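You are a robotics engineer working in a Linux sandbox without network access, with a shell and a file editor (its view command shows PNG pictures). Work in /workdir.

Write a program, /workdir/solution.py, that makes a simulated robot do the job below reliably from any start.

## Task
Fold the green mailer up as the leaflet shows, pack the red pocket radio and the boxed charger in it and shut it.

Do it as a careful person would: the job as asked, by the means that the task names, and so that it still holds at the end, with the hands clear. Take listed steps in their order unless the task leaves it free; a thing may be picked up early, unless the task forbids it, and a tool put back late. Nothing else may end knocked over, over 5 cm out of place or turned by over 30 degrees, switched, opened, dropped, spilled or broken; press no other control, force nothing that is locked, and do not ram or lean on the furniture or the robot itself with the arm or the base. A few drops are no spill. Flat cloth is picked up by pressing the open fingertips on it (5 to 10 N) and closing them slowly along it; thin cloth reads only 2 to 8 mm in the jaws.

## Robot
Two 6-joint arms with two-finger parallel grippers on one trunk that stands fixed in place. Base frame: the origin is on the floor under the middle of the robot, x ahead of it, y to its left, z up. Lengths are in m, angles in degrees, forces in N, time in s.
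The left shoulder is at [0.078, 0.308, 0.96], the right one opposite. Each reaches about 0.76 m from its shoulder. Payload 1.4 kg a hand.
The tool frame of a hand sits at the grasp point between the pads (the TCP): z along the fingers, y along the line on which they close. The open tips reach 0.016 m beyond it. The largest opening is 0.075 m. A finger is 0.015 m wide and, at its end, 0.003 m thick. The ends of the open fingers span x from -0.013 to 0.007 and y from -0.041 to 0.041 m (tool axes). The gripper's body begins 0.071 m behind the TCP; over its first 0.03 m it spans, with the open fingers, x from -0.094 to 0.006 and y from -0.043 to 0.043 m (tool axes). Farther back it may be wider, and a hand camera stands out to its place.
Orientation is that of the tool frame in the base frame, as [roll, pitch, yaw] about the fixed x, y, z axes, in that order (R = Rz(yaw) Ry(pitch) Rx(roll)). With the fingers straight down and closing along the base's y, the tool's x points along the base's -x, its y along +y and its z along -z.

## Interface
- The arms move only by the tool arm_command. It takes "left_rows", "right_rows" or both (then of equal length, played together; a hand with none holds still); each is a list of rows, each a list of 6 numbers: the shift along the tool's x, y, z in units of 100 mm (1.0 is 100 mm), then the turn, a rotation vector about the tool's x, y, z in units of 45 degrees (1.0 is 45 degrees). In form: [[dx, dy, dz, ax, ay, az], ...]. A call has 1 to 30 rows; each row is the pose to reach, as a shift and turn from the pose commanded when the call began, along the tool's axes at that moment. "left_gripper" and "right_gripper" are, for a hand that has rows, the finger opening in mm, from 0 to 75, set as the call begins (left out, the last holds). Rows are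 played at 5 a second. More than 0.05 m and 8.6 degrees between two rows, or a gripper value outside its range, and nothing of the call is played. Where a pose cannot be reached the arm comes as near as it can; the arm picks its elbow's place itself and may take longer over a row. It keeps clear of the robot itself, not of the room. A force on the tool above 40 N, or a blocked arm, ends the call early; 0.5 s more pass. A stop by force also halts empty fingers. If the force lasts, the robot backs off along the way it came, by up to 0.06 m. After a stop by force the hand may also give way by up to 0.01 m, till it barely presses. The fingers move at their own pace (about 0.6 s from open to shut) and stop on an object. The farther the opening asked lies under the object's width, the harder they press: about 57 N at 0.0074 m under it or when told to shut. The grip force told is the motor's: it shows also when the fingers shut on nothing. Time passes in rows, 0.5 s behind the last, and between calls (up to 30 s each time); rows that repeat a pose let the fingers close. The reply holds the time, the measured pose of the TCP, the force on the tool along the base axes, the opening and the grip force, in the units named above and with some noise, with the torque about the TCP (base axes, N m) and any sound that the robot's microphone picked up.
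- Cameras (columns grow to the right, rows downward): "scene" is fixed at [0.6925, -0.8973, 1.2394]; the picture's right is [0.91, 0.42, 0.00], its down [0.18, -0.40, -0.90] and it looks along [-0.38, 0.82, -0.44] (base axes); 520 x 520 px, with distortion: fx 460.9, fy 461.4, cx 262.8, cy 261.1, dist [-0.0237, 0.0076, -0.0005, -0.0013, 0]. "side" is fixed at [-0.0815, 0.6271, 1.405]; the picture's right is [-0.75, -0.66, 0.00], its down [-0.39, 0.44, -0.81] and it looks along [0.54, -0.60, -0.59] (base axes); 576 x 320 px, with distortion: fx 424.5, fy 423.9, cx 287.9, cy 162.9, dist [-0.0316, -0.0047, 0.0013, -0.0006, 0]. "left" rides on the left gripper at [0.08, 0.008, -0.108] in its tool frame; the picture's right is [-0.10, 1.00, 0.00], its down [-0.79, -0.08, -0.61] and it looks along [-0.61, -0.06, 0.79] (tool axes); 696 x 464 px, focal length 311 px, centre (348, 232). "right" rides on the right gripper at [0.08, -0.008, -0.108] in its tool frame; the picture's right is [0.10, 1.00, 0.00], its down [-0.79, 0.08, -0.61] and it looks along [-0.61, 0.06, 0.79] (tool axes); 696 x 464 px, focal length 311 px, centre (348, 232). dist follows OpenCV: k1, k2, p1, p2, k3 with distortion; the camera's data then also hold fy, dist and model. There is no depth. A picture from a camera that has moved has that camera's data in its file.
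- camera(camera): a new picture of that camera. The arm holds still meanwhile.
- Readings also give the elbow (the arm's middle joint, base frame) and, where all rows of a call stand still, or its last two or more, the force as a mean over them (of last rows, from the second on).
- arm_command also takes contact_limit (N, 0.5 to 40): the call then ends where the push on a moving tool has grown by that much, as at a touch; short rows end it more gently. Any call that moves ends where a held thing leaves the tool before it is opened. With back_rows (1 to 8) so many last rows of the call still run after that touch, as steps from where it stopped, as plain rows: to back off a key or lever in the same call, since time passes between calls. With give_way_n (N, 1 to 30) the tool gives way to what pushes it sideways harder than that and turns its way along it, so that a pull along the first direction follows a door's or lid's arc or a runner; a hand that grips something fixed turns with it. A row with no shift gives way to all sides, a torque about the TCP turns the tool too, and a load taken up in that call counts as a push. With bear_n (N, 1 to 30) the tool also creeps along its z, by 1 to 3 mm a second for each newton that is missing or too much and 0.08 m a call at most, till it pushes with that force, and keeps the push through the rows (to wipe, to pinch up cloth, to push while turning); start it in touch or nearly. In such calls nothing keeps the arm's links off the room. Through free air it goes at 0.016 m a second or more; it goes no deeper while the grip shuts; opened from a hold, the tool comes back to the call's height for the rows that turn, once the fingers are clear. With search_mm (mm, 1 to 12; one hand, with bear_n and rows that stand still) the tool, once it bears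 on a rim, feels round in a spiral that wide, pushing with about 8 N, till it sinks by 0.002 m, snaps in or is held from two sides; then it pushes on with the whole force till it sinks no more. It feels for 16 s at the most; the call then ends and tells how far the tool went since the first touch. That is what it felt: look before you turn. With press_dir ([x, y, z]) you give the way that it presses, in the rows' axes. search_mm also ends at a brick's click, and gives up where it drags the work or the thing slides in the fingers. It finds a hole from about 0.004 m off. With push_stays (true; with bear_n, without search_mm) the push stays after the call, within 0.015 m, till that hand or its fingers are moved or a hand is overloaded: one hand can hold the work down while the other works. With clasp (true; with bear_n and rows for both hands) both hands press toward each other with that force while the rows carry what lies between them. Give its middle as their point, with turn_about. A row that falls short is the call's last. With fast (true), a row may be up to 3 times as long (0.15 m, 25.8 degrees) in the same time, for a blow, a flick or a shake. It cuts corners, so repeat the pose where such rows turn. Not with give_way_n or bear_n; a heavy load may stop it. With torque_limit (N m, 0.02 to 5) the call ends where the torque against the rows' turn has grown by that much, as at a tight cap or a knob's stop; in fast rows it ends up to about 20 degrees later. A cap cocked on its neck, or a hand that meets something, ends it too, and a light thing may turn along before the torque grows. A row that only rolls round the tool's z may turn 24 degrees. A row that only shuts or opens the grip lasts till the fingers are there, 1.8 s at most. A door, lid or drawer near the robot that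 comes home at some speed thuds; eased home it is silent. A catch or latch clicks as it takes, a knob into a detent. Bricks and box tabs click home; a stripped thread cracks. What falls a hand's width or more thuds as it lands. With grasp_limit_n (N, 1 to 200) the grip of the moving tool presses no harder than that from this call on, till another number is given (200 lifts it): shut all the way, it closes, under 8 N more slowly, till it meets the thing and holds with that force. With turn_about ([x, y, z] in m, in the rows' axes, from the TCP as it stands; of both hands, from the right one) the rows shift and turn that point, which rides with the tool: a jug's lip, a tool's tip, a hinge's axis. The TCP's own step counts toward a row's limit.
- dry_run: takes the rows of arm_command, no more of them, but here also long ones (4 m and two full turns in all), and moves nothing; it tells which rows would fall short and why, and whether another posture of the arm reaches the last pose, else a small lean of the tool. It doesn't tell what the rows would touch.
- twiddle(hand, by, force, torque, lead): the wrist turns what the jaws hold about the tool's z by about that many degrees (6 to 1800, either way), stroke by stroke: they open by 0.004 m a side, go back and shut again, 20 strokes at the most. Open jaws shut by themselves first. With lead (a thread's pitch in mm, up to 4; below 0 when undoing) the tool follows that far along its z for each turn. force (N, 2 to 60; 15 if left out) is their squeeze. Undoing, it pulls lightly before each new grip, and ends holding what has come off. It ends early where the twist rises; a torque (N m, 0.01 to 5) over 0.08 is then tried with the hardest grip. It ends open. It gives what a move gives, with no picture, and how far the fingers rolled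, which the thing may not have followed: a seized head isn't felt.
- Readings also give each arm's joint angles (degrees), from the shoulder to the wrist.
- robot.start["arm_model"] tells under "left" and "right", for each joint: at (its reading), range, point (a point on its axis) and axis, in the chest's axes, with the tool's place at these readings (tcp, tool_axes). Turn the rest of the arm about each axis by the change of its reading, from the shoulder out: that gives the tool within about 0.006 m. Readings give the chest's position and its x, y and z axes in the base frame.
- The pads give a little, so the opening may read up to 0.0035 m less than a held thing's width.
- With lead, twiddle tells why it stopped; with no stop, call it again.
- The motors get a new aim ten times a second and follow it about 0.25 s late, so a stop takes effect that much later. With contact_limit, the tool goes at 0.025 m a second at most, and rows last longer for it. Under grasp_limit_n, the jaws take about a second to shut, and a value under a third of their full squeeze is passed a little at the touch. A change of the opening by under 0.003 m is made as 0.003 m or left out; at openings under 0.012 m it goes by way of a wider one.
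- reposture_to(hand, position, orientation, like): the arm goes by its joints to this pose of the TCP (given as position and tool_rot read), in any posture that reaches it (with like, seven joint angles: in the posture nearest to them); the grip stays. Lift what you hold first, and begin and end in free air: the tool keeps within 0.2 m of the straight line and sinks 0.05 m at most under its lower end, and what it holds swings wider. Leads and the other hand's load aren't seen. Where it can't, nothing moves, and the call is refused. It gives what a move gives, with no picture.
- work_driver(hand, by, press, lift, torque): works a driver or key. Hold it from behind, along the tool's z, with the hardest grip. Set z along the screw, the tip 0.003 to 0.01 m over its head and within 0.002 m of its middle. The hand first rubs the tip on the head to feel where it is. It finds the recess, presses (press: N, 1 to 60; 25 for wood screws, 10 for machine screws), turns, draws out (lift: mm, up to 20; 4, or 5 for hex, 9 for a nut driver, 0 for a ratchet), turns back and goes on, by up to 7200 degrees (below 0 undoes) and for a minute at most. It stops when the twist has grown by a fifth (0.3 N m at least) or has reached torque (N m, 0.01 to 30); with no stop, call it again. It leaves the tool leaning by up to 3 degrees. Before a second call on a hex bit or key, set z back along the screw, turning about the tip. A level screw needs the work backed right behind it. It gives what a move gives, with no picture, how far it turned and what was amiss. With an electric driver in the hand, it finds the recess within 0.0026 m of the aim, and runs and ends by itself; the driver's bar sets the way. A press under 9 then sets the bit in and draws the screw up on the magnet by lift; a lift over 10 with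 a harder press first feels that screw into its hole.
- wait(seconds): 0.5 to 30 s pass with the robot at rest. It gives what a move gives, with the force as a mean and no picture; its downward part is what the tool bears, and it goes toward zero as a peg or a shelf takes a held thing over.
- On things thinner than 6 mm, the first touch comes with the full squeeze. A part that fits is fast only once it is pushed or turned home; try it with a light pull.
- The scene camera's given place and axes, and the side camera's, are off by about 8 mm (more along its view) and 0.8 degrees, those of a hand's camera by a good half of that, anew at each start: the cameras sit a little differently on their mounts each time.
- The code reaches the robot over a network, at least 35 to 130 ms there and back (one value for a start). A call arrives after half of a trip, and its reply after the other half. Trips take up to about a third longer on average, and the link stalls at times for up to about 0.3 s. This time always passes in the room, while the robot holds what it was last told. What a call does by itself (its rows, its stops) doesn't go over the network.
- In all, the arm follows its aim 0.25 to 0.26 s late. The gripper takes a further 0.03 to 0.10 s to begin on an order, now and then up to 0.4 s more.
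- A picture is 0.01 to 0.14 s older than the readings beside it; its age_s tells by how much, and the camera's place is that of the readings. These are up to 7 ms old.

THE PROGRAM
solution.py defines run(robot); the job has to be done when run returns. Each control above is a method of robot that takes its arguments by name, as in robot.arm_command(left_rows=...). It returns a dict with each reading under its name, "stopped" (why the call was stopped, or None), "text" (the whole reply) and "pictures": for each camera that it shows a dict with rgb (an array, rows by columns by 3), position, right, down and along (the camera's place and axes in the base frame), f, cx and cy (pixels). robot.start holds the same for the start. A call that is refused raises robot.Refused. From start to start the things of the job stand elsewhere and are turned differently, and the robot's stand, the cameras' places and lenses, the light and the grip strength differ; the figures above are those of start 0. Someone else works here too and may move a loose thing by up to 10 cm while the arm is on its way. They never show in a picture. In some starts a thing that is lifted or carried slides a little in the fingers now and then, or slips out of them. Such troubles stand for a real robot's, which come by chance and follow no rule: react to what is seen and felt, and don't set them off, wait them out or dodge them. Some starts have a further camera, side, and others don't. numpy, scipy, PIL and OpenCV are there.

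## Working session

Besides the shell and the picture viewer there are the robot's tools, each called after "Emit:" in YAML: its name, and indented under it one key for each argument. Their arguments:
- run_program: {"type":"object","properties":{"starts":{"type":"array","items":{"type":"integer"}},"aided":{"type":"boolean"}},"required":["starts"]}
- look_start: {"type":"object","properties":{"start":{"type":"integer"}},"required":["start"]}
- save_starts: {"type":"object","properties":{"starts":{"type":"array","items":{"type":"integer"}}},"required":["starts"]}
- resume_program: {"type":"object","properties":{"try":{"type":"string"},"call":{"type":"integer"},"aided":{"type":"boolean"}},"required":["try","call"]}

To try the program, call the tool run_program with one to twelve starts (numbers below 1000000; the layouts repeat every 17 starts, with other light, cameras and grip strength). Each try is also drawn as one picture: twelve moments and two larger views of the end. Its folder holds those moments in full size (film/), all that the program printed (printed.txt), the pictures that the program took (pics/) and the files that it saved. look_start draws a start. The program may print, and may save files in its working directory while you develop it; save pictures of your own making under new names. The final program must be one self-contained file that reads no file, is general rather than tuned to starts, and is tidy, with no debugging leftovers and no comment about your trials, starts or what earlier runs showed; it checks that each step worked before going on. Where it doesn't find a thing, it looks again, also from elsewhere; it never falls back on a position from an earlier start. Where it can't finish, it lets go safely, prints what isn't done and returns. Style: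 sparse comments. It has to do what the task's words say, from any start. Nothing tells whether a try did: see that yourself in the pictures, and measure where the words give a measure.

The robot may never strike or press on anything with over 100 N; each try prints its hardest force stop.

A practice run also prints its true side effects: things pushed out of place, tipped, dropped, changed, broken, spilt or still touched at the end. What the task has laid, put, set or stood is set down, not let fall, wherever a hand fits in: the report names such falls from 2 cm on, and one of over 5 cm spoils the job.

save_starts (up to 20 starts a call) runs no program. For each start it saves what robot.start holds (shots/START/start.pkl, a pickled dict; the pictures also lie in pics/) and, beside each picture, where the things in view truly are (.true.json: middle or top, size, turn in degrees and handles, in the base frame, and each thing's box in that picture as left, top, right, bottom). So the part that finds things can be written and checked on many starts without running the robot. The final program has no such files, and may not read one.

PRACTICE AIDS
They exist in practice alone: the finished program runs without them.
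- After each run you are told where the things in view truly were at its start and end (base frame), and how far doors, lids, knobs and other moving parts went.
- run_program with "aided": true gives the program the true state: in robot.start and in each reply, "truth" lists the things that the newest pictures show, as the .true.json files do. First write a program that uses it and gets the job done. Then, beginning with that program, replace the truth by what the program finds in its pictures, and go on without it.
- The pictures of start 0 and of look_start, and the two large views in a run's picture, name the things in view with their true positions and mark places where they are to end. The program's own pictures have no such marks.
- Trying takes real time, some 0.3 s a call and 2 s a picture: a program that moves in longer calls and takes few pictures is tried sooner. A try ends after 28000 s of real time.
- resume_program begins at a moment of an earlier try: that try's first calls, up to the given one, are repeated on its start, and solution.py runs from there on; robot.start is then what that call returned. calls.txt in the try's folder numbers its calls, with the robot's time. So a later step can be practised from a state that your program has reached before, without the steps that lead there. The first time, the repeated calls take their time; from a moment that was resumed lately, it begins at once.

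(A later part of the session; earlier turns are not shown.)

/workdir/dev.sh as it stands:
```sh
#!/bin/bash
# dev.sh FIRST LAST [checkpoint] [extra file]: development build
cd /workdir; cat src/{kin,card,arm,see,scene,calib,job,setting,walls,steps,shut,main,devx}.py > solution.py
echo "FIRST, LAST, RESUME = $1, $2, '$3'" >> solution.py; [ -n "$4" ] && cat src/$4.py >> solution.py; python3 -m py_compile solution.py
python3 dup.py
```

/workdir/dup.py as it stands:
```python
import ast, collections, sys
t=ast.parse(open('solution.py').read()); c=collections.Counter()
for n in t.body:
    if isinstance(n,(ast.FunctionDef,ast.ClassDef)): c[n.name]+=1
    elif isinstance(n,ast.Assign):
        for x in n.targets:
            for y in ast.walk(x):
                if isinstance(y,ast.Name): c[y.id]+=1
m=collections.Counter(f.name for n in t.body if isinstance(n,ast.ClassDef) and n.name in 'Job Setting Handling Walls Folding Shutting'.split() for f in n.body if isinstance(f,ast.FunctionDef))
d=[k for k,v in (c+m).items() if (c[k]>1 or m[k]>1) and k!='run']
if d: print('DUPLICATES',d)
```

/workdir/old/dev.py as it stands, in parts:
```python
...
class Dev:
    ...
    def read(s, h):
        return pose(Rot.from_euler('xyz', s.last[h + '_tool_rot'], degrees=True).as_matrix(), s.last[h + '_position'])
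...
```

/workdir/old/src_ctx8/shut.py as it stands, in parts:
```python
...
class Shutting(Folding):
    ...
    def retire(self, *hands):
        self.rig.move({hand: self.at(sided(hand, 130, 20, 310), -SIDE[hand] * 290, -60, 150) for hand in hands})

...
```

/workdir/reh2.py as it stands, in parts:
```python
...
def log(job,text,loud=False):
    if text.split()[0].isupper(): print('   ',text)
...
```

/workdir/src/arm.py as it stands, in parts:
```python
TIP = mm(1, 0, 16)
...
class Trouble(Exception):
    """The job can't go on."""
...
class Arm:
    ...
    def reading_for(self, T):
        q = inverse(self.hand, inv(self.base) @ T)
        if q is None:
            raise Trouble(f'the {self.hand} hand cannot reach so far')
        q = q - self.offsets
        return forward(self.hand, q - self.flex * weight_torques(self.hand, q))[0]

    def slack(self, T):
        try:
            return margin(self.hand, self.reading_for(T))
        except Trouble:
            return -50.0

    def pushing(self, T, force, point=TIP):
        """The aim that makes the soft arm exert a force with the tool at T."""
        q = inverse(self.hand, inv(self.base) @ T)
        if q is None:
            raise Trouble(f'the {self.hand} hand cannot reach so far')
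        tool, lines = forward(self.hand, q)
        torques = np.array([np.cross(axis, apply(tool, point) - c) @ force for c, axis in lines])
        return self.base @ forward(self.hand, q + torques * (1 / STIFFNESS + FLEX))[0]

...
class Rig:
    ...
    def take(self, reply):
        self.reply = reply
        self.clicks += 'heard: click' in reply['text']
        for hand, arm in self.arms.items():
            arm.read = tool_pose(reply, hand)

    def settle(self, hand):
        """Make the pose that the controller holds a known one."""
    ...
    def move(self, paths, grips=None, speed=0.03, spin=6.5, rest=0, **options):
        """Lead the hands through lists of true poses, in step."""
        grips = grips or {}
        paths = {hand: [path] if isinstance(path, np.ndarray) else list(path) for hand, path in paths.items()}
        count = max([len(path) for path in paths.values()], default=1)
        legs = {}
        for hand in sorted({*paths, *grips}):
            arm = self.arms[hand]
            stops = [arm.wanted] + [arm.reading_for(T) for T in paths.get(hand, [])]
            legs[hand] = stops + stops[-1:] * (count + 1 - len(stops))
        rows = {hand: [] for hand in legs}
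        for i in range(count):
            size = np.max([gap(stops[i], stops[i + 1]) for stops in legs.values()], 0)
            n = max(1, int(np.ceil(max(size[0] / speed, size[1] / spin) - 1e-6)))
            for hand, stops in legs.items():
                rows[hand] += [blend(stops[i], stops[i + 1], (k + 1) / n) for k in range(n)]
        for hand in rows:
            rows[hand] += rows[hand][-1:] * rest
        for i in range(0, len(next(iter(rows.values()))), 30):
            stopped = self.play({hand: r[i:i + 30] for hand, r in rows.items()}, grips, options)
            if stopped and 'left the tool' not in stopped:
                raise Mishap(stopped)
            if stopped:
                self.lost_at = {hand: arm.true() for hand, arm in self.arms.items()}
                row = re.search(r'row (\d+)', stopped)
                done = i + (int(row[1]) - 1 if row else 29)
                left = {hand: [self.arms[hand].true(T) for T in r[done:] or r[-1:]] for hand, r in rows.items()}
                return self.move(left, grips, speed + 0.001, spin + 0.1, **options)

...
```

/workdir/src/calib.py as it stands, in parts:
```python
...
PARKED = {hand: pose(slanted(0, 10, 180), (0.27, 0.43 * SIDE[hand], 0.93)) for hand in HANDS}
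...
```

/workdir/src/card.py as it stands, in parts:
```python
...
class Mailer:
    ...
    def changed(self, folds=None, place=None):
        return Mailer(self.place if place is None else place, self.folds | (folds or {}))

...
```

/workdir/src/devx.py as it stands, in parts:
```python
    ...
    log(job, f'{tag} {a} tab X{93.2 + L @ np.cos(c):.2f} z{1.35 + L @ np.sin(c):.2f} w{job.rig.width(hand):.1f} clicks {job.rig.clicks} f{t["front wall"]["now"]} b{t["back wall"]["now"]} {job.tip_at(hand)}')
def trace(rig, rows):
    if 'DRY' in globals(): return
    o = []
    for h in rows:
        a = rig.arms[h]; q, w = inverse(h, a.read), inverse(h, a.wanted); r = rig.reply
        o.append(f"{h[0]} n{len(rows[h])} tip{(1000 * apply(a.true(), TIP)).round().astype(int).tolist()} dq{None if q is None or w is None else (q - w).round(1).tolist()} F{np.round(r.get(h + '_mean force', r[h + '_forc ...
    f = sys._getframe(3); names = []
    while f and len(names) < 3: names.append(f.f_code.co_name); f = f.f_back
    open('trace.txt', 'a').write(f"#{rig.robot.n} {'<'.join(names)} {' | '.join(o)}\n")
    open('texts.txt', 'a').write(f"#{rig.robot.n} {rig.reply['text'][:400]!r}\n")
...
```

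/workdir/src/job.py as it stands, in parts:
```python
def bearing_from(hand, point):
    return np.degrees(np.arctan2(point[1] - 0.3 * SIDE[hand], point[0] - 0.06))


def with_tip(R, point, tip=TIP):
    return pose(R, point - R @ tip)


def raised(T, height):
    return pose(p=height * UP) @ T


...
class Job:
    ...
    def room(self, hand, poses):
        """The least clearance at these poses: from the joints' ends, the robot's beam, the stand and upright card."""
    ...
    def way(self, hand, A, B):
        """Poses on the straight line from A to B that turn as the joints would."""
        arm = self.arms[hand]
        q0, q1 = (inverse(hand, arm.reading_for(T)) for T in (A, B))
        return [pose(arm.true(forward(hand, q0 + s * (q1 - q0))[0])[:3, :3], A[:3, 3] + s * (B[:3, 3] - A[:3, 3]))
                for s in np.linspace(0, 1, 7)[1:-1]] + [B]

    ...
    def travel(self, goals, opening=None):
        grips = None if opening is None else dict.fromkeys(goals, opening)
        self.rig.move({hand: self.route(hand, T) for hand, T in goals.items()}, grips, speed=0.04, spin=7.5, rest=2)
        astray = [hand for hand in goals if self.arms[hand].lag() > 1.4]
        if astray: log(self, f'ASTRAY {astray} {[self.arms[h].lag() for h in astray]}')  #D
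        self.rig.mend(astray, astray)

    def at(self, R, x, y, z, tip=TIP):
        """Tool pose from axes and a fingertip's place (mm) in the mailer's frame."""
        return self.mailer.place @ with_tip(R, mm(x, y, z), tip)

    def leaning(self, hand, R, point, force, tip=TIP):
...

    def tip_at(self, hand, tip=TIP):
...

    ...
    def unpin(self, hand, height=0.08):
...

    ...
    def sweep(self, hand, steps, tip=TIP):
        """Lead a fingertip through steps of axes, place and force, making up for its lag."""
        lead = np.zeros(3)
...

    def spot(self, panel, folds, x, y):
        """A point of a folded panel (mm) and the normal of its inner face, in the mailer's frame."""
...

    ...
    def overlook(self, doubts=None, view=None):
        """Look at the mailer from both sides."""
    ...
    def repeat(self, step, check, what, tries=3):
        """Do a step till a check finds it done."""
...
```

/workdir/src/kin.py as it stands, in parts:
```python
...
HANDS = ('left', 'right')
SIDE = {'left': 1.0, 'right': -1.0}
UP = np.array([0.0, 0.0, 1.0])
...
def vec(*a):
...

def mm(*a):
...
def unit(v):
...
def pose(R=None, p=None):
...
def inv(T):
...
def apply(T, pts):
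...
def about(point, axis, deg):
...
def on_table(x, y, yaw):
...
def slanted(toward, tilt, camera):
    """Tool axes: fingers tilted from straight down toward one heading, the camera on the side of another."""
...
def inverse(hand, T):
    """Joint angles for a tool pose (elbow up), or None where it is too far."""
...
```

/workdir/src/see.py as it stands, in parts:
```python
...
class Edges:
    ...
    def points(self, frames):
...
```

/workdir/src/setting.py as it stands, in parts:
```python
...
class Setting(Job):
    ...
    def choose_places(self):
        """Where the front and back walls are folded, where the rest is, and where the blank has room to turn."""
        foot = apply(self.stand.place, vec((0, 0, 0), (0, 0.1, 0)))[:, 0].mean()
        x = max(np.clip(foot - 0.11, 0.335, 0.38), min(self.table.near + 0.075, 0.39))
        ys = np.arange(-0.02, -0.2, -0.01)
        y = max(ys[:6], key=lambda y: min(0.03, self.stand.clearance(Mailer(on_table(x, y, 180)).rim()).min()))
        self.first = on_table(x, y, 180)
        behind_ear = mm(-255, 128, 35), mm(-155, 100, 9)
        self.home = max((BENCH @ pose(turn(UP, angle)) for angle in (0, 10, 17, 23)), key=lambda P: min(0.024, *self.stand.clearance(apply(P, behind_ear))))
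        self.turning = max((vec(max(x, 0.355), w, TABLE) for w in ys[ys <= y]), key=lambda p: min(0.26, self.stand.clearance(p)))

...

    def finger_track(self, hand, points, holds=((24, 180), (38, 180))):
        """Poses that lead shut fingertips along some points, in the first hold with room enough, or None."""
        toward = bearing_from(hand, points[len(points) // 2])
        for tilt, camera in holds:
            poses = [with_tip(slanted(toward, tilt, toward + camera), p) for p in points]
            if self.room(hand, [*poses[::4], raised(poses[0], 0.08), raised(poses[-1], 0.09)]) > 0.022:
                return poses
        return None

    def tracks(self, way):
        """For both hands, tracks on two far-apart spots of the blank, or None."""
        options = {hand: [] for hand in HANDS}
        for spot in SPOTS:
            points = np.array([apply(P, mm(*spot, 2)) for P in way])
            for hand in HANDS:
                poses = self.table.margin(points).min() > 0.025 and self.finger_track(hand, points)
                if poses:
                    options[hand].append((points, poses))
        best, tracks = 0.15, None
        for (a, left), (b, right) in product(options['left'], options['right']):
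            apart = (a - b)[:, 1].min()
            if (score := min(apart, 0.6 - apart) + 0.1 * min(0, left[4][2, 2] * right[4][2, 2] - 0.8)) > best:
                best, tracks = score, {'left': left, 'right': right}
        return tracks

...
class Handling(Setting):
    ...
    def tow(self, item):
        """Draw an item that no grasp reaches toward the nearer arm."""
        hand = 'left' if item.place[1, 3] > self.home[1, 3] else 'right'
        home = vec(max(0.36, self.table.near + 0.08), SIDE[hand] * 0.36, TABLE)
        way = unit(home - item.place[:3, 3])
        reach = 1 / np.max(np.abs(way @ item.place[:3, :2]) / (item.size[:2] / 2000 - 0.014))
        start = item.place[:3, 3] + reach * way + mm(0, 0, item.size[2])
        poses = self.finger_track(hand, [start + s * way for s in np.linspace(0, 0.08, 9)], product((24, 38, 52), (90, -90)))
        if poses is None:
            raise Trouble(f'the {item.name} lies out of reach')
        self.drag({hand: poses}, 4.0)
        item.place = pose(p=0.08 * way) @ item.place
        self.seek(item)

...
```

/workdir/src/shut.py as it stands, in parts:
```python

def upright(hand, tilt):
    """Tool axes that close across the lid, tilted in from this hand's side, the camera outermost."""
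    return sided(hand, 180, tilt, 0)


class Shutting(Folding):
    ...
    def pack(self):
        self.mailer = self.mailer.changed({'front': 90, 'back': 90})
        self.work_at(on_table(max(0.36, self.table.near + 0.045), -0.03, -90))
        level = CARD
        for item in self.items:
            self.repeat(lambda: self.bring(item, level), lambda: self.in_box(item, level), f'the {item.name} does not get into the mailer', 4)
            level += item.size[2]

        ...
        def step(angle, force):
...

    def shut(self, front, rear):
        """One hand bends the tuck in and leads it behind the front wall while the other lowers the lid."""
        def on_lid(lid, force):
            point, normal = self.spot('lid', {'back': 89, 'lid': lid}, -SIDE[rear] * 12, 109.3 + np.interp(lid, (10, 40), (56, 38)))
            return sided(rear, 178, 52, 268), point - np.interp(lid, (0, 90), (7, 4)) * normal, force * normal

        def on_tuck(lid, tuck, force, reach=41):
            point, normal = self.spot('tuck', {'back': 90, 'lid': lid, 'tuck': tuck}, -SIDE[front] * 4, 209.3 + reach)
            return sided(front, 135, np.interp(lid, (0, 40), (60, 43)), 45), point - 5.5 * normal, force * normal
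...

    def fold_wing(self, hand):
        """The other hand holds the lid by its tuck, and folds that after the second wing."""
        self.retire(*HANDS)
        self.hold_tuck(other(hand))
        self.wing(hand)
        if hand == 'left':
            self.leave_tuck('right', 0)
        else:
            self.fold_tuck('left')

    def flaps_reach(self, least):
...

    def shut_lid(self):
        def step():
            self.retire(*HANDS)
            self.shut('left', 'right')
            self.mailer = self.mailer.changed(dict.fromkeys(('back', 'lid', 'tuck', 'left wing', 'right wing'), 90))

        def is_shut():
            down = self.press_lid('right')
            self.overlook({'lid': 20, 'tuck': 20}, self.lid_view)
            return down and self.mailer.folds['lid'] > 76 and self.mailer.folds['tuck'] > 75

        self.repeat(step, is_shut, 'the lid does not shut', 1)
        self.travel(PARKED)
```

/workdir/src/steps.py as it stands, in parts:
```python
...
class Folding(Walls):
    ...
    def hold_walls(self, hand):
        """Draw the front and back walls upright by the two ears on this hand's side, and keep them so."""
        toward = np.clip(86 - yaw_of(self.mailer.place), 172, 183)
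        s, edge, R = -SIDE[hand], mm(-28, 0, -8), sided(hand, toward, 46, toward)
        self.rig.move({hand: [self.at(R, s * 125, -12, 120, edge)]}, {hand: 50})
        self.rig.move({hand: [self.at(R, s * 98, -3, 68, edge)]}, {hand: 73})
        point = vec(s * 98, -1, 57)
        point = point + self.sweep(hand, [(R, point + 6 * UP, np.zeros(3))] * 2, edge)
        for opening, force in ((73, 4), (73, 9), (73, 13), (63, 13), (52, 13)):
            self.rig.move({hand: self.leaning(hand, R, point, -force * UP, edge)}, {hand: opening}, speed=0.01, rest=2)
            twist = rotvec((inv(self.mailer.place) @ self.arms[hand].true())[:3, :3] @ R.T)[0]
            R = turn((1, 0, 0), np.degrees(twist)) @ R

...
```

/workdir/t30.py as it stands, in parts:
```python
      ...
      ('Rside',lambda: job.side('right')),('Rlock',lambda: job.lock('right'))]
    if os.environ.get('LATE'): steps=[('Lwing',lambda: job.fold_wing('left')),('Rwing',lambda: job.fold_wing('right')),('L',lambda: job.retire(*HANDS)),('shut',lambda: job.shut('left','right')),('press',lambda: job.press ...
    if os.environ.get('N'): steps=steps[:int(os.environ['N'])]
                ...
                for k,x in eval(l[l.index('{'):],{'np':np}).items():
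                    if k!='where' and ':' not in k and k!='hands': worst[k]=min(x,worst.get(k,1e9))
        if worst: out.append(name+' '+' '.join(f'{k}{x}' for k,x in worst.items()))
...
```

```bash
cd /workdir && python3 - <<'E'
p='src/shut.py'; s=open(p).read()
a=s.index("    def shut(self"); b=s.index("    def fold_wing")
s=s[:a]+'''    def on_lid(self, lid, force):
        point, normal = self.spot('lid', {'back': 89, 'lid': lid}, 12, 109.3 + np.interp(lid, (10, 40), (56, 38)))
        return slanted(178, 52, 268), point - np.interp(lid, (0, 90), (7, 4)) * normal, force * normal

    def on_tuck(self, lid, tuck, force, reach=41):
        point, normal = self.spot('tuck', {'back': 90, 'lid': lid, 'tuck': tuck}, -4, 209.3 + reach)
        return slanted(45, np.interp(lid, (0, 40), (60, 43)), 135), point - 5.5 * normal, force * normal

    def bend_tuck(self):
        """Bend the tuck well in with the left hand, at an upright or a half-shut lid; gives the lid's angle and the hand's lead."""
        lid, tuck = self.mailer.folds['lid'], self.mailer.folds['tuck']
        if lid > 20:
            R, point, _ = self.on_tuck(lid, tuck, 0)
            self.rig.move({'left': [self.at(R, *(point + shift)) for shift in ((-90, 10, 40), (0, 0, 25), (0, 0, 3))]}, {'left': 0})
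            lid = min(lid - 4, 42)
            return lid, self.sweep('left', [self.on_tuck(lid, *step) for step in ((74, 1.5), (84, 2.5), (93, 3.5), (101, 4.5), (108, 5.3), (114, 5.3))])
        R = slanted(45, 71, 135)
        flank = mm(-4, -8 * np.sign(R[2, 1]), -2)
        rim = lambda angle: self.spot('tuck', {'back': 90, 'tuck': angle}, -16, 260.3)[0] + 1.5 * UP
        self.rig.move({'left': [self.at(R, *(rim(40) + shift), flank) for shift in ((-90, -50, 25), 25 * UP, 3 * UP)]}, {'left': 0})
        self.sweep('left', [(R, rim(angle), -force * UP) for angle, force in ((52, 2), (68, 3), (84, 4))], flank)
        return 0, self.sweep('left', [self.on_tuck(0, angle, 5.3) for angle in (90, 99, 108, 114)])

    def shut(self):
        """The left hand leads the tuck behind the front wall while the right lowers the lid, then presses the lid home."""
        self.retire(*HANDS)
        start, ahead = self.bend_tuck()
        lead = {'left': ahead, 'right': np.zeros(3)}
        first = self.leaning('right', *self.on_lid(start - 8 - start / 4, 0))
        self.rig.move({'right': [pose(p=self.mailer.place[:3, :3] @ mm(120, 0, 0)) @ first, first]}, {'right': 0})
        for lid, tuck, reach, press in [step for step in LOWERING if step[0] > start - 5]:
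            steps = {'left': self.on_tuck(lid, tuck, 5.3, reach), 'right': self.on_lid(lid, press)}
            self.rig.move({hand: self.leaning(hand, R, point + lead[hand], force) for hand, (R, point, force) in steps.items()}, speed=0.008, rest=1)
            for hand, gain in (('left', 0.7 * (lid < 60)), ('right', 0.3)):
                lead[hand] = np.clip(lead[hand] + gain * (steps[hand][1] - self.tip_at(hand)), -12, 12)
        R = slanted(40, 33, 140)
        self.rig.move({'left': [self.at(steps['left'][0], -6, -56, 80), self.at(R, -10, -52, 102), self.at(R, -12, -36, 100)]}, speed=0.012, rest=1)
        self.sweep('left', [(R, vec(-12, -36, z), -force * UP) for z, force in ((75, 2), (62, 5), (60, 7))])
        height = self.tip_at('left')[2]
        log(self, f'pressed to {height:.1f}')  #D
        self.unpin('right', 0.05)
        self.unpin('left', 0.05)
        self.mailer = self.mailer.changed(dict.fromkeys(('back', 'lid', 'tuck', 'left wing', 'right wing'), 90))
        self.retire(*HANDS)

'''+s[b:]
a=s.index("    def shut_lid(self):")
s=s[:a]+'''    def shut_lid(self):
        def is_shut():
            self.overlook({'lid': 25, 'tuck': 20}, self.lid_view)
            if self.mailer.folds['lid'] > 76 and self.mailer.folds['tuck'] > 75:
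                return True
            self.flaps_reach({})
            return False

        self.repeat(self.shut, is_shut, 'the lid does not shut')
        self.travel(PARKED)
'''
s=s.replace('''def upright(hand''','''# lid angle, tuck angle, the left fingertip's distance from the tuck's crease, push on the lid
LOWERING = ((5, 114, 41, 2), (17, 114, 41, 4.3), (29, 114, 41, 5.3), (39, 114, 41, 6), (47, 114, 41, 6.5), (54, 114, 41, 6.5),
            (60, 114, 40, 7), (66, 111, 31, 8), (73, 106, 19, 8.5))


def upright(hand''')
s=s.replace("max(0.36, self.table.near + 0.045)","max(0.368, self.table.near + 0.045)")
open(p,'w').write(s)

p='src/arm.py'; s=open(p).read()
s=s.replace('''    def pushing(self, T, force, point=TIP):
        """The aim that makes the soft arm exert a force with the tool at T."""
        q = inverse(self.hand, inv(self.base) @ T)
        if q is None:
            raise Trouble(f'the {self.hand} hand cannot reach so far')
        tool, lines''','''    def leant_in(self, T):
        """The pose, leant about the fingertips if the wrist can't get so far."""
        if self.slack(T) > -50:
            return T
        tip = apply(T, TIP)
        axis = unit(np.cross(T[:3, 2], tip - (0.06, 0.3 * SIDE[self.hand], 1.03)))
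        for angle in range(2, 21, 2):
            if self.slack(leant := about(tip, axis, angle) @ T) > 2:
                return leant
        raise Trouble(f'the {self.hand} hand cannot reach so far')

    def pushing(self, T, force, point=TIP):
        """The aim that makes the soft arm exert a force with the tool at T."""
        q = inverse(self.hand, self.reading_for(self.leant_in(T))) + self.offsets
        tool, lines''') if 0 else s.replace('''    def pushing(self, T, force, point=TIP):
        """The aim that makes the soft arm exert a force with the tool at T."""
        q = inverse(self.hand, inv(self.base) @ T)
        if q is None:
            raise Trouble(f'the {self.hand} hand cannot reach so far')
''','''    def leant_in(self, T):
        """The pose, leant about the fingertips if the wrist can't get so far."""
        if self.slack(T) > -50:
            return T
        tip = apply(T, TIP)
        axis = unit(np.cross(T[:3, 2], tip - (0.06, 0.3 * SIDE[self.hand], 1.03)))
        for angle in range(2, 21, 2):
            if self.slack(leant := about(tip, axis, angle) @ T) > 2:
                return leant
        raise Trouble(f'the {self.hand} hand cannot reach so far')

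    def pushing(self, T, force, point=TIP):
        """The aim that makes the soft arm exert a force with the tool at T."""
        q = inverse(self.hand, inv(self.base) @ self.leant_in(T))
''')
s=s.replace("[arm.reading_for(T) for T in paths.get(hand, [])]","[arm.reading_for(arm.leant_in(T)) for T in paths.get(hand, [])]")
open(p,'w').write(s)
p='src/job.py'; s=open(p).read()
s=s.replace("q0, q1 = (inverse(hand, arm.reading_for(T)) for T in (A, B))","q0, q1 = (inverse(hand, arm.reading_for(arm.leant_in(T))) for T in (A, B))")
open(p,'w').write(s)

p='src/setting.py'; s=open(p).read()
a=s.index("    def finger_track("); b=s.index("    def tracks(self")
s=s[:a]+'''    def finger_track(self, hand, points, tilts=(24, 38, 5, -14), cameras=(180,)):
        """Poses that lead shut fingertips along some points, or None; fingers that point ahead would jam."""
        toward = bearing_from(hand, points[len(points) // 2])
        ways = [d / (np.linalg.norm(d) + 0.001) for d in np.diff(points, axis=0)]
        for tilt, swing, camera in product(tilts, (0, -60 * SIDE[hand]), cameras):
            poses = [with_tip(slanted(toward + swing, tilt, toward + camera), p) for p in points]
            if (ways @ poses[0][:3, 2]).max() < 0.13 and self.room(hand, [*poses[::4], raised(poses[0], 0.08), raised(poses[-1], 0.09)]) > 0.022:
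                return poses
        return None

'''+s[b:]
s=s.replace("""            apart = (a - b)[:, 1].min()
            if (score := min(apart, 0.6 - apart) + 0.1 * min(0, left[4][2, 2] * right[4][2, 2] - 0.8)) > best:""","""            apart = (a - b)[:, 1].min()
            wrists = apart - 0.15 * (left[0][1, 2] - right[0][1, 2])
            if (score := min(apart, wrists - 0.06, 0.6 - apart) + 0.1 * min(0, left[0][2, 2] * right[0][2, 2] - 0.8)) > best:""")
s=s.replace("product((24, 38, 52), (90, -90)))","(24, 38, 52), (90, -90))")
s=s.replace("ys = np.arange(-0.02, -0.2, -0.01)","ys = np.arange(-0.035, -0.2, -0.01)").replace("max(ys[:6],","max(ys[:5],")
open(p,'w').write(s)
E
cat > src/y2.py <<'E'
def stages(job):
    def go():
        job.mailer = job.mailer.changed({'lid': 48, 'tuck': 62, 'back': 90, 'front': 90})
        job.home = on_table(0.368, -0.03, -90)
        job.shut_lid()
    return [('retry', go)]
E
grep -n "ck " runs/078_start48/log.txt | tail -5; tail -3 runs/078_start48/calls.txt | cut -c1-80; ./dev.sh 9 9 078_start48/ck_9.pkl; (python3 reh2.py x 24 23 > tmp/a.txt 2>&1 & python3 reh2.py x 17 29 21 31 > tmp/b.txt 2>&1; wait); cat tmp/a.txt tmp/b.txt | grep -v "pick\|parked" | cut -c1-110 | head -60
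```

```text
92:#506 ck right_bent call 506
96:#533 ck 7 call 533
107:#590 ck 8 call 590
108:#590 --- the wings and the tuck t1396
112:#641 ck 9 call 641
667 1277.5 s arm_command
668 1277.6 s camera
669 1277.7 s camera
START 24 A [335. -55.] W -0.18 stand [438.74  89.21]
  drag {'l': [389.0, -29.0, 385.0, 30.0], 'r': [279.0, -254.0, 435.0, -215.0]} 142
  placed 4 28
START 23 A [390. -35.] W -0.04 stand [646.93 138.04]
  drag {'l': [557.0, -72.0, 401.0, 12.0], 'r': [432.0, -279.0, 448.0, -224.0]} 53
  drag {'l': [496.0, 84.0, 382.0, 122.0], 'r': [363.0, -154.0, 444.0, -142.0]} 95
  drag {'l': [508.0, 20.0, 440.0, 50.0], 'r': [380.0, -195.0, 490.0, -195.0]} 138
  placed 4 31
START 17 A [380. -35.] W -0.16 stand [551.49  78.79]
  drag {'l': [496.0, 88.0, 436.0, 33.0], 'r': [550.0, -219.0, 375.0, -273.0]} -94
  drag {'l': [334.0, -4.0, 416.0, -1.0], 'r': [454.0, -298.0, 362.0, -314.0]} -116
  drag {'l': [359.0, -27.0, 430.0, 50.0], 'r': [448.0, -348.0, 335.0, -270.0]} -148
  placed 5 40
START 29 A [380. -35.] W -0.16 stand [567.93  59.05]
  drag {'l': [499.0, -57.0, 335.0, -4.0], 'r': [416.0, -364.0, 408.0, -313.0]} 123
  drag {'l': [393.0, -26.0, 330.0, 50.0], 'r': [324.0, -352.0, 425.0, -270.0]} 151
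  placed 5 34
START 21 A [380. -35.] W -0.04 stand [611.67 218.04]
  drag {'l': [438.0, 262.0, 498.0, 118.0], 'r': [566.0, -43.0, 389.0, -195.0]} -96
  drag {'l': [337.0, 88.0, 430.0, 50.0], 'r': [480.0, -214.0, 335.0, -270.0]} -138
  placed 4 25
START 31 A [335. -35.] W -0.04 stand [425.47 248.07]
TROUBLE there is no room to put the radio aside
```

```bash
cd /workdir && cat > src/y2.py <<'E'
def stages(job):
    def go():
        job.rig.robot.n = 669
        job.rig.take(job.rig.robot.start)
        for h in HANDS: job.rig.settle(h)
        job.mailer = job.mailer.changed({'lid': 48, 'tuck': 62, 'back': 90, 'front': 90}, on_table(0.375, -0.033, -95))
        job.home = on_table(0.368, -0.03, -90)
        job.flaps_reach({})
        job.shut_lid()
    return [('retry', go)]
E
sed -n 8,29p src/devx.py | head -12; ./dev.sh 0 0 078_start48/ck_9.pkl y2
```

```text
np.set_printoptions(suppress=True, precision=1, linewidth=200)
class Spy:
    def __init__(s, robot):
        pickles(); s.r = robot; s.start = robot.start; s.Refused = robot.Refused; s.n = 0; s.truth = {}; s.log = []; s.fresh = []; s.note(robot.start); s.fresh = []
    def note(s, r):
        s.both = s.fresh + (r.get('truth') or []); s.fresh = r.get('truth') or []
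        for t in s.fresh: s.truth[t['name'].replace('green mailer ', '')] = t
    def __getattr__(s, name):
        if name.startswith('__'): raise AttributeError(name)
        f = getattr(s.r, name)
        def call(**kw):
            r = f(**kw); s.n += 1
DUPLICATES ['stages']
```

Emit:
resume_program:
  try: "078_start48"
  call: 669
  aided: true

```text
start 48: the program ran to its end; ended at 1413 s after 70 calls; force stops 0; side effects: none; picture: runs/079_start48/film.png
truly, at the start (base frame, m): green mailer middle [0.422, 0.001, 0.741], turned -152.0 degrees; red pocket radio middle [0.329, -0.261, 0.749], turned 49.0 degrees; green mailer inside top [0.424, -0.003, 0.743], turned -152.0 degrees; boxed charger middle [0.321, 0.424, 0.748], turned 126.0 degrees; leaflet middle [0.562, 0.422, 0.873], turned -102.0 degrees; green mailer right lid wing middle [0.405, -0.188, 0.741], turned to 0.0 degrees (shut 90.0, open 0.0); green mailer right back ear middle [0.359, -0.121, 0.741], turned to 0.0 degrees (shut 90.0, open 0.0); green mailer tuck flap middle [0.531, -0.207, 0.741], turned to -0.0 degrees (shut 90.0, open 0.0); green mailer right inner wall middle [0.257, -0.085, 0.741], turned to -0.0 degrees (shut 90.0, open 0.0); green mailer right wall top middle [0.285, -0.071, 0.741], turned to -0.0 degrees (shut 90.0, open 0.0)
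truly, at the end (base frame, m): green mailer middle [0.583, 0.177, 0.741], turned -104.0 degrees; red pocket radio middle [0.576, 0.183, 0.752], turned 81.0 degrees; green mailer inside top [0.587, 0.176, 0.743], turned -104.0 degrees; boxed charger middle [0.573, 0.173, 0.769], turned -99.0 degrees; green mailer right front ear middle [0.533, 0.097, 0.769], turned to 89.5 degrees (shut 90.0, open 0.0); green mailer right lid wing middle [0.561, 0.099, 0.813], turned to 91.3 degrees (shut 90.0, open 0.0); green mailer right wall top middle [0.561, 0.09, 0.799], turned to 93.8 degrees (shut 90.0, open 0.0); green mailer right outer wall middle [0.56, 0.086, 0.771], turned to 89.5 degrees (shut 90.0, open 0.0); green mailer right inner wall middle [0.562, 0.093, 0.771], turned to 85.4 degrees (shut 90.0, open 0.0); green mailer tuck flap middle [0.532, 0.19, 0.849], turned to 62.3 degrees (shut 90.0, open 0.0); green mailer front wall middle [0.533, 0.19, 0.77], turned to 90.6 degrees (shut 90.0, open 0.0); green mailer right back ear middle [0.589, 0.083, 0.769], turned to 89.5 degrees (shut 90.0, open 0.0); green mailer lid middle [0.593, 0.175, 0.83], turned to 51.8 degrees (shut 90.0, open 0.0); green mailer back wall middle [0.632, 0.165, 0.771], turned to 90.8 degrees (shut 90.0, open 0.0); green mailer left lid wing middle [0.6, 0.257, 0.813], turned to 90.0 degrees (shut 90.0, open 0.0); green mailer left front ear middle [0.576, 0.272, 0.769], turned to 89.4 degrees (shut 90.0, open 0.0)
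truly, parts that move: green mailer right lid wing turns from 90 (shut) to 0 (open) degrees: 0 at the start, -1.5 to 171.2 on the way, 91.3 at the end; green mailer right back ear turns from 90 (shut) to 0 (open) degrees: 0 at the start, -24.1 to 156.6 on the way, 89.5 at the end; green mailer tuck flap turns from 90 (shut) to 0 (open) degrees: -0 at the start, -1.8 to 109.2 on the way, 62.3 at the end; green mailer right inner wall turns from 90 (shut) to 0 (open) degrees: -0 at the start, -1.1 to 109.3 on the way, 85.4 at the end; green mailer right wall top turns from 90 (shut) to 0 (open) degrees: -0 at the start, -8.9 to 99.5 on the way, 93.8 at the end; green mailer lid turns from 90 (shut) to 0 (open) degrees: -0 at the start, -3.1 to 84.9 on the way, 51.8 at the end; green mailer left front ear turns from 90 (shut) to 0 (open) degrees: -0 at the start, -27.9 to 168.4 on the way, 89.4 at the end; green mailer front wall turns from 90 (shut) to 0 (open) degrees: 0 at the start, -0.9 to 146.8 on the way, 90.6 at the end
#705 MISHAP the fingers missed the card
#714 MISHAP the fingers missed the card
#724 MISHAP the fingers missed the card
#732 ASTRAY ['right'] [np.float64(1.422534051900108)]
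#736 MISHAP the fingers missed the card
#739 TROUBLE in retry: the mailer cannot be brought to where both hands reach it
```

```bash
cd /workdir && grep -v "ck " runs/079_start48/log.txt | cut -c1-140 | head -14; head -32 runs/079_start48/trace.txt | sed 's/dq\[[^]]*\]//g; s/<attempt<repeat//; s/<shut<attempt//; s/tip//g' | cut -c1-110
```

```text
#641 --- retry t0
#674 SEEN [375. -31.] -95 moved [-0.  2.] 0 mis 0.025>0.014 err [5.0, -4.0, 0] l=50/48 t=63/62
#693 pressed to 46.5
#699 SEEN [401. -33.] -96 moved [27. -2.] -1 mis 0.404>0.017 err [4.0, -1.0, 0] l=49/52 t=66/62
#702 SEEN [402. -34.] -96 moved [ 1. -1.] 0 mis 0.020>0.015 err [5.0, -2.0, 0] l=51/52 t=66/62
#705 MISHAP the fingers missed the card
#711 SEEN [453.  29.] -100 moved [51. 63.] -4 mis 1.241>0.025 err [4.0, -3.0, 0] l=53/52 t=63/62
#714 MISHAP the fingers missed the card
#720 SEEN [502.  81.] -104 moved [49. 53.] -4 mis 1.106>0.027 err [5.0, -3.0, 0] l=53/52 t=60/62
#724 MISHAP the fingers missed the card
#730 SEEN [548. 126.] -105 moved [46. 45.] -1 mis 1.222>0.082 err [5.0, -4.0, 0] l=53/52 t=60/62
#732 ASTRAY ['right'] [np.float64(1.422534051900108)]
#736 MISHAP the fingers missed the card
#739 TROUBLE in retry: the mailer cannot be brought to where both hands reach it
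#672 travel<<lambda><attempt l n8 [296, 114, 963]  F[-1, -1, 0] w75 | r n8 [279, -171, 962]  F[0, 1, 0] w75
#675 retire l n6 [323, 259, 890]  F[1, 0, 1] w75 | r n6 [320, -320, 890]  F[-2, 1, -1] w75
#676 bend_tuck l n21 [308, -17, 852]  F[1, 0, 3] w0
#677 sweep<bend_tuck<shut l n3 [317, -19, 855]  F[-1, 0, 2] w0
#678 sweep<bend_tuck<shut l n2 [325, -21, 853]  F[-1, 2, -1] w0
#679 sweep<bend_tuck<shut l n2 [330, -21, 849]  F[-1, 0, 0] w0
#680 sweep<bend_tuck<shut l n2 [337, -21, 847]  F[-2, 1, 2] w0
#681 sweep<bend_tuck<shut l n2 [339, -23, 844]  F[-1, 2, 1] w0
#682 sweep<bend_tuck<shut l n2 [342, -25, 843]  F[-1, -1, 1] w0
#683 shut r n15 [416, -42, 848]  F[4, 0, -1] w0
#684 shut l n8 [339, -22, 842]  F[1, -2, -1] w0 | r n8 [380, -48, 816]  F[-4, -1, 2] w0
#685 shut l n2 [338, -24, 833]  F[-2, 2, 2] w0 | r n2 [383, -47, 815]  F[1, 0, 1] w0
#686 shut l n3 [335, -27, 824]  F[1, 1, 1] w0 | r n3 [383, -46, 815]  F[-2, -1, 1] w0
#687 shut l n3 [335, -26, 816]  F[-1, 0, 0] w0 | r n3 [383, -46, 812]  F[0, -1, 0] w0
#688 shut l n3 [334, -27, 816]  F[0, 0, 1] w0 | r n3 [382, -47, 808]  F[1, 0, 3] w0
#689 shut l n2 [333, -28, 818]  F[0, -1, 2] w0 | r n2 [382, -46, 807]  F[0, -2, 4] w0
#690 shut l n8 [341, -16, 840]  F[-2, 0, 1] w0
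#691 sweep l n6 [332, -7, 802]  F[-1, 1, 1] w0
#692 sweep l n4 [330, -5, 787]  F[-2, 2, 1] w0
#693 sweep l n2 [332, -6, 786]  F[-1, 1, 1] w0
#694 unpin r n5 [382, -46, 858]  F[1, 0, -1] w0
#695 unpin l n5 [332, -7, 837]  F[0, -1, 1] w0
#696 retire l n15 [321, 258, 891]  F[1, -1, 0] w0 | r n15 [319, -320, 891]  F[2, -1, 0] w0
#697 travel<<lambda><attempt l n8 [292, 112, 966]  F[0, 1, -2] w75 | r n8 [278, -168, 965]  F[1, -1, 0] w75
#700 travel<<lambda><attempt l n8 [314, 108, 963]  F[-2, 0, -1] w75 | r n8 [298, -167, 964]  F[-1, 0, -1] w75
#703 travel<carry<<lambda> l n26 [271, 429, 915]  F[-1, -1, -1] w30 | r n26 [340, -86, 834]  F[-3, -2, 0] w31
#704 carry<<lambda><attempt r n4 [361, -56, 798]  F[-5, -5, 16] w30
#705 clamp<carry<<lambda> r n6 [381, -54, 800]  F[-1, -3, 15] w0
#706 withdraw<attempt<check_place l n4 [271, 429, 915]  F[1, 0, 0] w50 | r n4 [374, -51, 798]  F[-2, -3, 14] w
#707 withdraw<attempt<check_place l n5 [265, 430, 953]  F[1, 0, -2] w50
#708 withdraw<attempt<check_place r n8 [367, -60, 855]  F[0, 0, 0] w20
#709 travel<<lambda><attempt l n14 [318, 108, 965]  F[-1, 1, -1] w75 | r n14 [299, -167, 962]  F[0, 1, 0] w75
```

View /workdir/runs/079_start48/film.png

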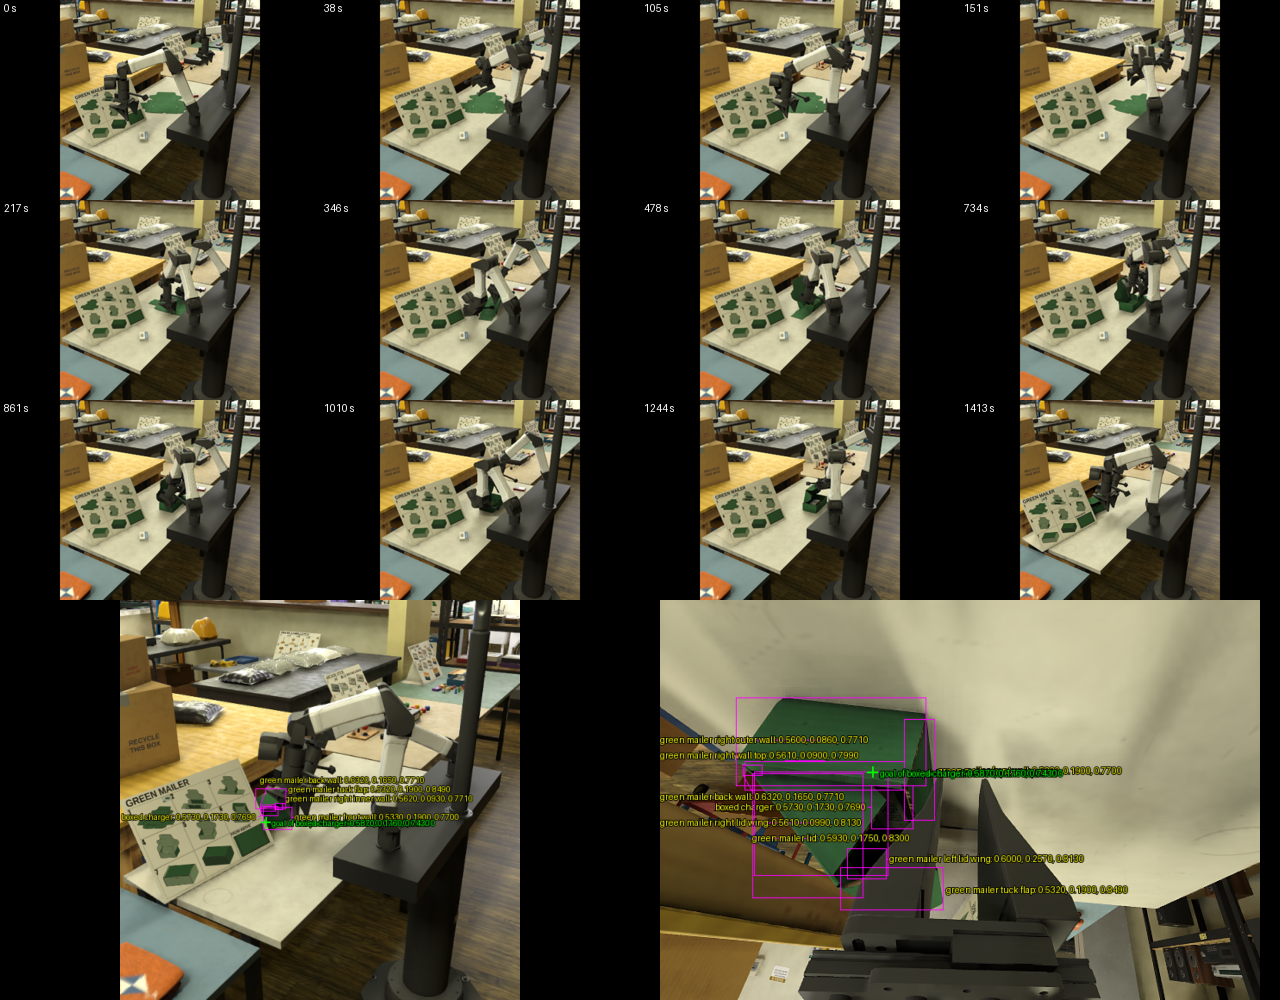

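```bash
cd /workdir && for r in 076_start34 076_start40 076_start48 077_start34 078_start40 078_start48 078_start41 079_start48; do echo $r $(stat -c %y runs/$r/log.txt | cut -c12-19) $(stat -c %y runs/$r/ck_*.pkl 2>/dev/null | sort | head -1 | cut -c12-19) $(stat -c %y runs/$r/film.png | cut -c12-19) $(grep -e "---" runs/$r/log.txt | tail -1); done
```

```text
076_start34 11:50:22 11:38:39 00:00:00 #216 --- the ears t488
076_start40 11:49:13 11:38:40 00:00:00 #184 --- the ears t429
076_start48 11:46:56 11:38:42 00:00:00 #170 --- the ears t422
077_start34 12:18:09 12:06:30 00:00:00 #547 --- shutting the lid t838
078_start40 12:25:19 12:20:32 00:00:00 #117 --- the front and back walls t233
078_start48 12:46:04 12:20:37 00:00:00 #641 --- shutting the lid t1528
078_start41 12:25:26 12:20:46 00:00:00 #76 --- placing the blank t137
079_start48 13:20:49 00:00:00 #641 --- retry t0
```

```bash
cd /workdir && python3 - <<'E'
p='src/shut.py'; s=open(p).read()
a=s.index("    def on_lid(self"); b=s.index("    def fold_wing")
s=s[:a]+'''    def on_lid(self, lid, force):
        point, normal = self.spot('lid', {'back': 89, 'lid': lid}, 12, 109.3 + np.interp(lid, (10, 40), (56, 38)))
        return self.leaning('right', slanted(178, 52, 268), point - np.interp(lid, (0, 90), (7, 4)) * normal, force * normal)

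    def push_tuck(self, lid, tuck, reach, stiffness, press=None):
        """Lead the left fingertips to a point of the tuck, the right ones along on the lid; gives the card's stiffness as felt."""
        point, normal = self.spot('tuck', {'back': 90, 'lid': lid, 'tuck': tuck}, -4, 209.3 + reach)
        R, point = slanted(45, np.interp(lid, (0, 40), (60, 43)), 135), point - 5.5 * normal
        holding_up = np.cross((1, 0, 0), normal) * (0.9 if press and lid < 62 else 0.0)
        goals = {'left': self.leaning('left', R, point, stiffness * (5.3 * normal + holding_up))}
        if press:
            goals['right'] = self.on_lid(lid, min(11, stiffness * press))
        self.rig.move(goals, speed=0.008, rest=1)
        give = (1000 * apply(inv(self.mailer.place) @ self.leaning('left', R, point, 5.3 * normal), TIP) - point) @ normal
        watch(self, f'{lid} {tuck} k{stiffness:.2f} give{give:.0f} err{(self.tip_at("left") - point).round()}')  #D
        return np.clip(stiffness + 0.7 * (point - self.tip_at('left')) @ normal / give, 0.7, 1.7) if lid < 58 else stiffness

    def shut(self):
        """The left hand leads the tuck behind the front wall while the right lowers the lid, then presses the lid home."""
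        self.retire(*HANDS)
        R = slanted(45, 71, 135)
        flank = mm(-4, -8 * np.sign(R[2, 1]), -2)
        rim = lambda angle: self.spot('tuck', {'back': 90, 'tuck': angle}, -16, 260.3)[0] + 1.5 * UP
        self.rig.move({'left': [self.at(R, *(rim(40) + shift), flank) for shift in ((-90, -50, 25), 25 * UP, 3 * UP)]}, {'left': 0})
        self.sweep('left', [(R, rim(angle), -force * UP) for angle, force in ((52, 2), (68, 3), (84, 4))], flank)
        stiffness = 0.9
        for tuck in (90, 99, 108, 114, 114):
            stiffness = self.push_tuck(0, tuck, 41, stiffness)
        first = self.on_lid(-8, 0)
        self.rig.move({'right': [pose(p=self.mailer.place[:3, :3] @ mm(120, 0, 0)) @ first, first]}, {'right': 0})
        for lid, tuck, reach, press in LOWERING:
            stiffness = self.push_tuck(lid, tuck, reach, stiffness, press)
        R = slanted(40, 33, 140)
        self.rig.move({'left': [self.at(slanted(45, 42, 135), -6, -56, 80), self.at(R, -10, -52, 102), self.at(R, -12, -36, 100)]}, speed=0.012, rest=1)
        self.sweep('left', [(R, vec(-12, -36, z), -force * UP) for z, force in ((75, 2), (62, 5), (60, 7))])
        watch(self, f'pressed to {self.tip_at("left")[2]:.1f}')  #D
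        self.unpin('right', 0.05)
        self.unpin('left', 0.05)
        self.mailer = self.mailer.changed(dict.fromkeys(('back', 'lid', 'tuck', 'left wing', 'right wing'), 90))
        self.retire(*HANDS)

'''+s[b:]
a=s.index("    def shut_lid(self):")
s=s[:a]+'''    def shut_lid(self):
        def is_shut():
            self.overlook({'lid': 25, 'tuck': 20}, self.lid_view)
            return self.mailer.folds['lid'] > 76 and self.mailer.folds['tuck'] > 75

        self.repeat(self.shut, is_shut, 'the lid does not shut', 1)
        self.travel(PARKED)
'''
a=s.index("LOWERING = "); b=s.index("def upright")
s=s[:a]+'''LOWERING = ((5, 114, 41, 2.5), (17, 114, 41, 5.5), (29, 114, 41, 7), (39, 115, 41, 8), (47, 116, 41, 8.5), (54, 116, 41, 8.5),
            (60, 115, 40, 8.5), (66, 111, 31, 8.5), (73, 106, 19, 8.5))


'''+s[b:]
open(p,'w').write(s)
p='src/steps.py'; s=open(p).read()
s=s.replace("self.at(R, s * 98, -3, 68, edge)","self.at(R, s * 98, -1, 68, edge)").replace("point = vec(s * 98, -1, 57)","point = vec(s * 98, 2, 57)")
open(p,'w').write(s)
p='src/devx.py'; s=open(p).read()
s=s.replace("def trace(rig, rows):","""def watch(job, tag=''):
    if 'DRY' in globals() or not job.rig.robot.truth: return
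    job.rig.robot.camera(camera='scene'); job.rig.robot.camera(camera='left'); t = job.rig.robot.truth; now = {x['name'].replace('green mailer ', '') for x in job.rig.robot.both}
    g = lambda n: round(t[n]['now']) if n in now else None
    log(job, f"w {tag} lid {g('lid')} tuck {g('tuck flap')} box {(1000 * np.array(t['green mailer']['centre'][:2])).round() if 'green mailer' in now else None} r{job.tip_at('right')[1:].round()}")
def trace(rig, rows):""")
open(p,'w').write(s)
E
python3 - <<'E'
import numpy as np
a=np.radians(170); n=np.array([0,-np.sin(np.radians(90)+a),np.cos(np.radians(90)+a)]); print(n.round(2), np.cross((1,0,0),n).round(2))
E
sed -i "s/('L',lambda: job.retire(\*HANDS)),('shut',lambda: job.shut('left','right')),('press',lambda: job.press_lid('right'))/('shut',job.shut)/; s/ and k!='hands'//" t30.py; LATE=1 python3 t30.py 076_start34 .355,-.03 .368,-.03 .39,-.03; ./dev.sh 0 9
```

```text
[ 0.    0.98 -0.17] [-0.    0.17  0.98]
== .355,-.03
[64, 79, 132]
Rwing lbeam7 | shut lbeam19
== .368,-.03
[54, 69, 122]
Rwing lbeam17 | shut lbeam32
== .39,-.03
[36, 51, 104]
Rwing lbeam35
```

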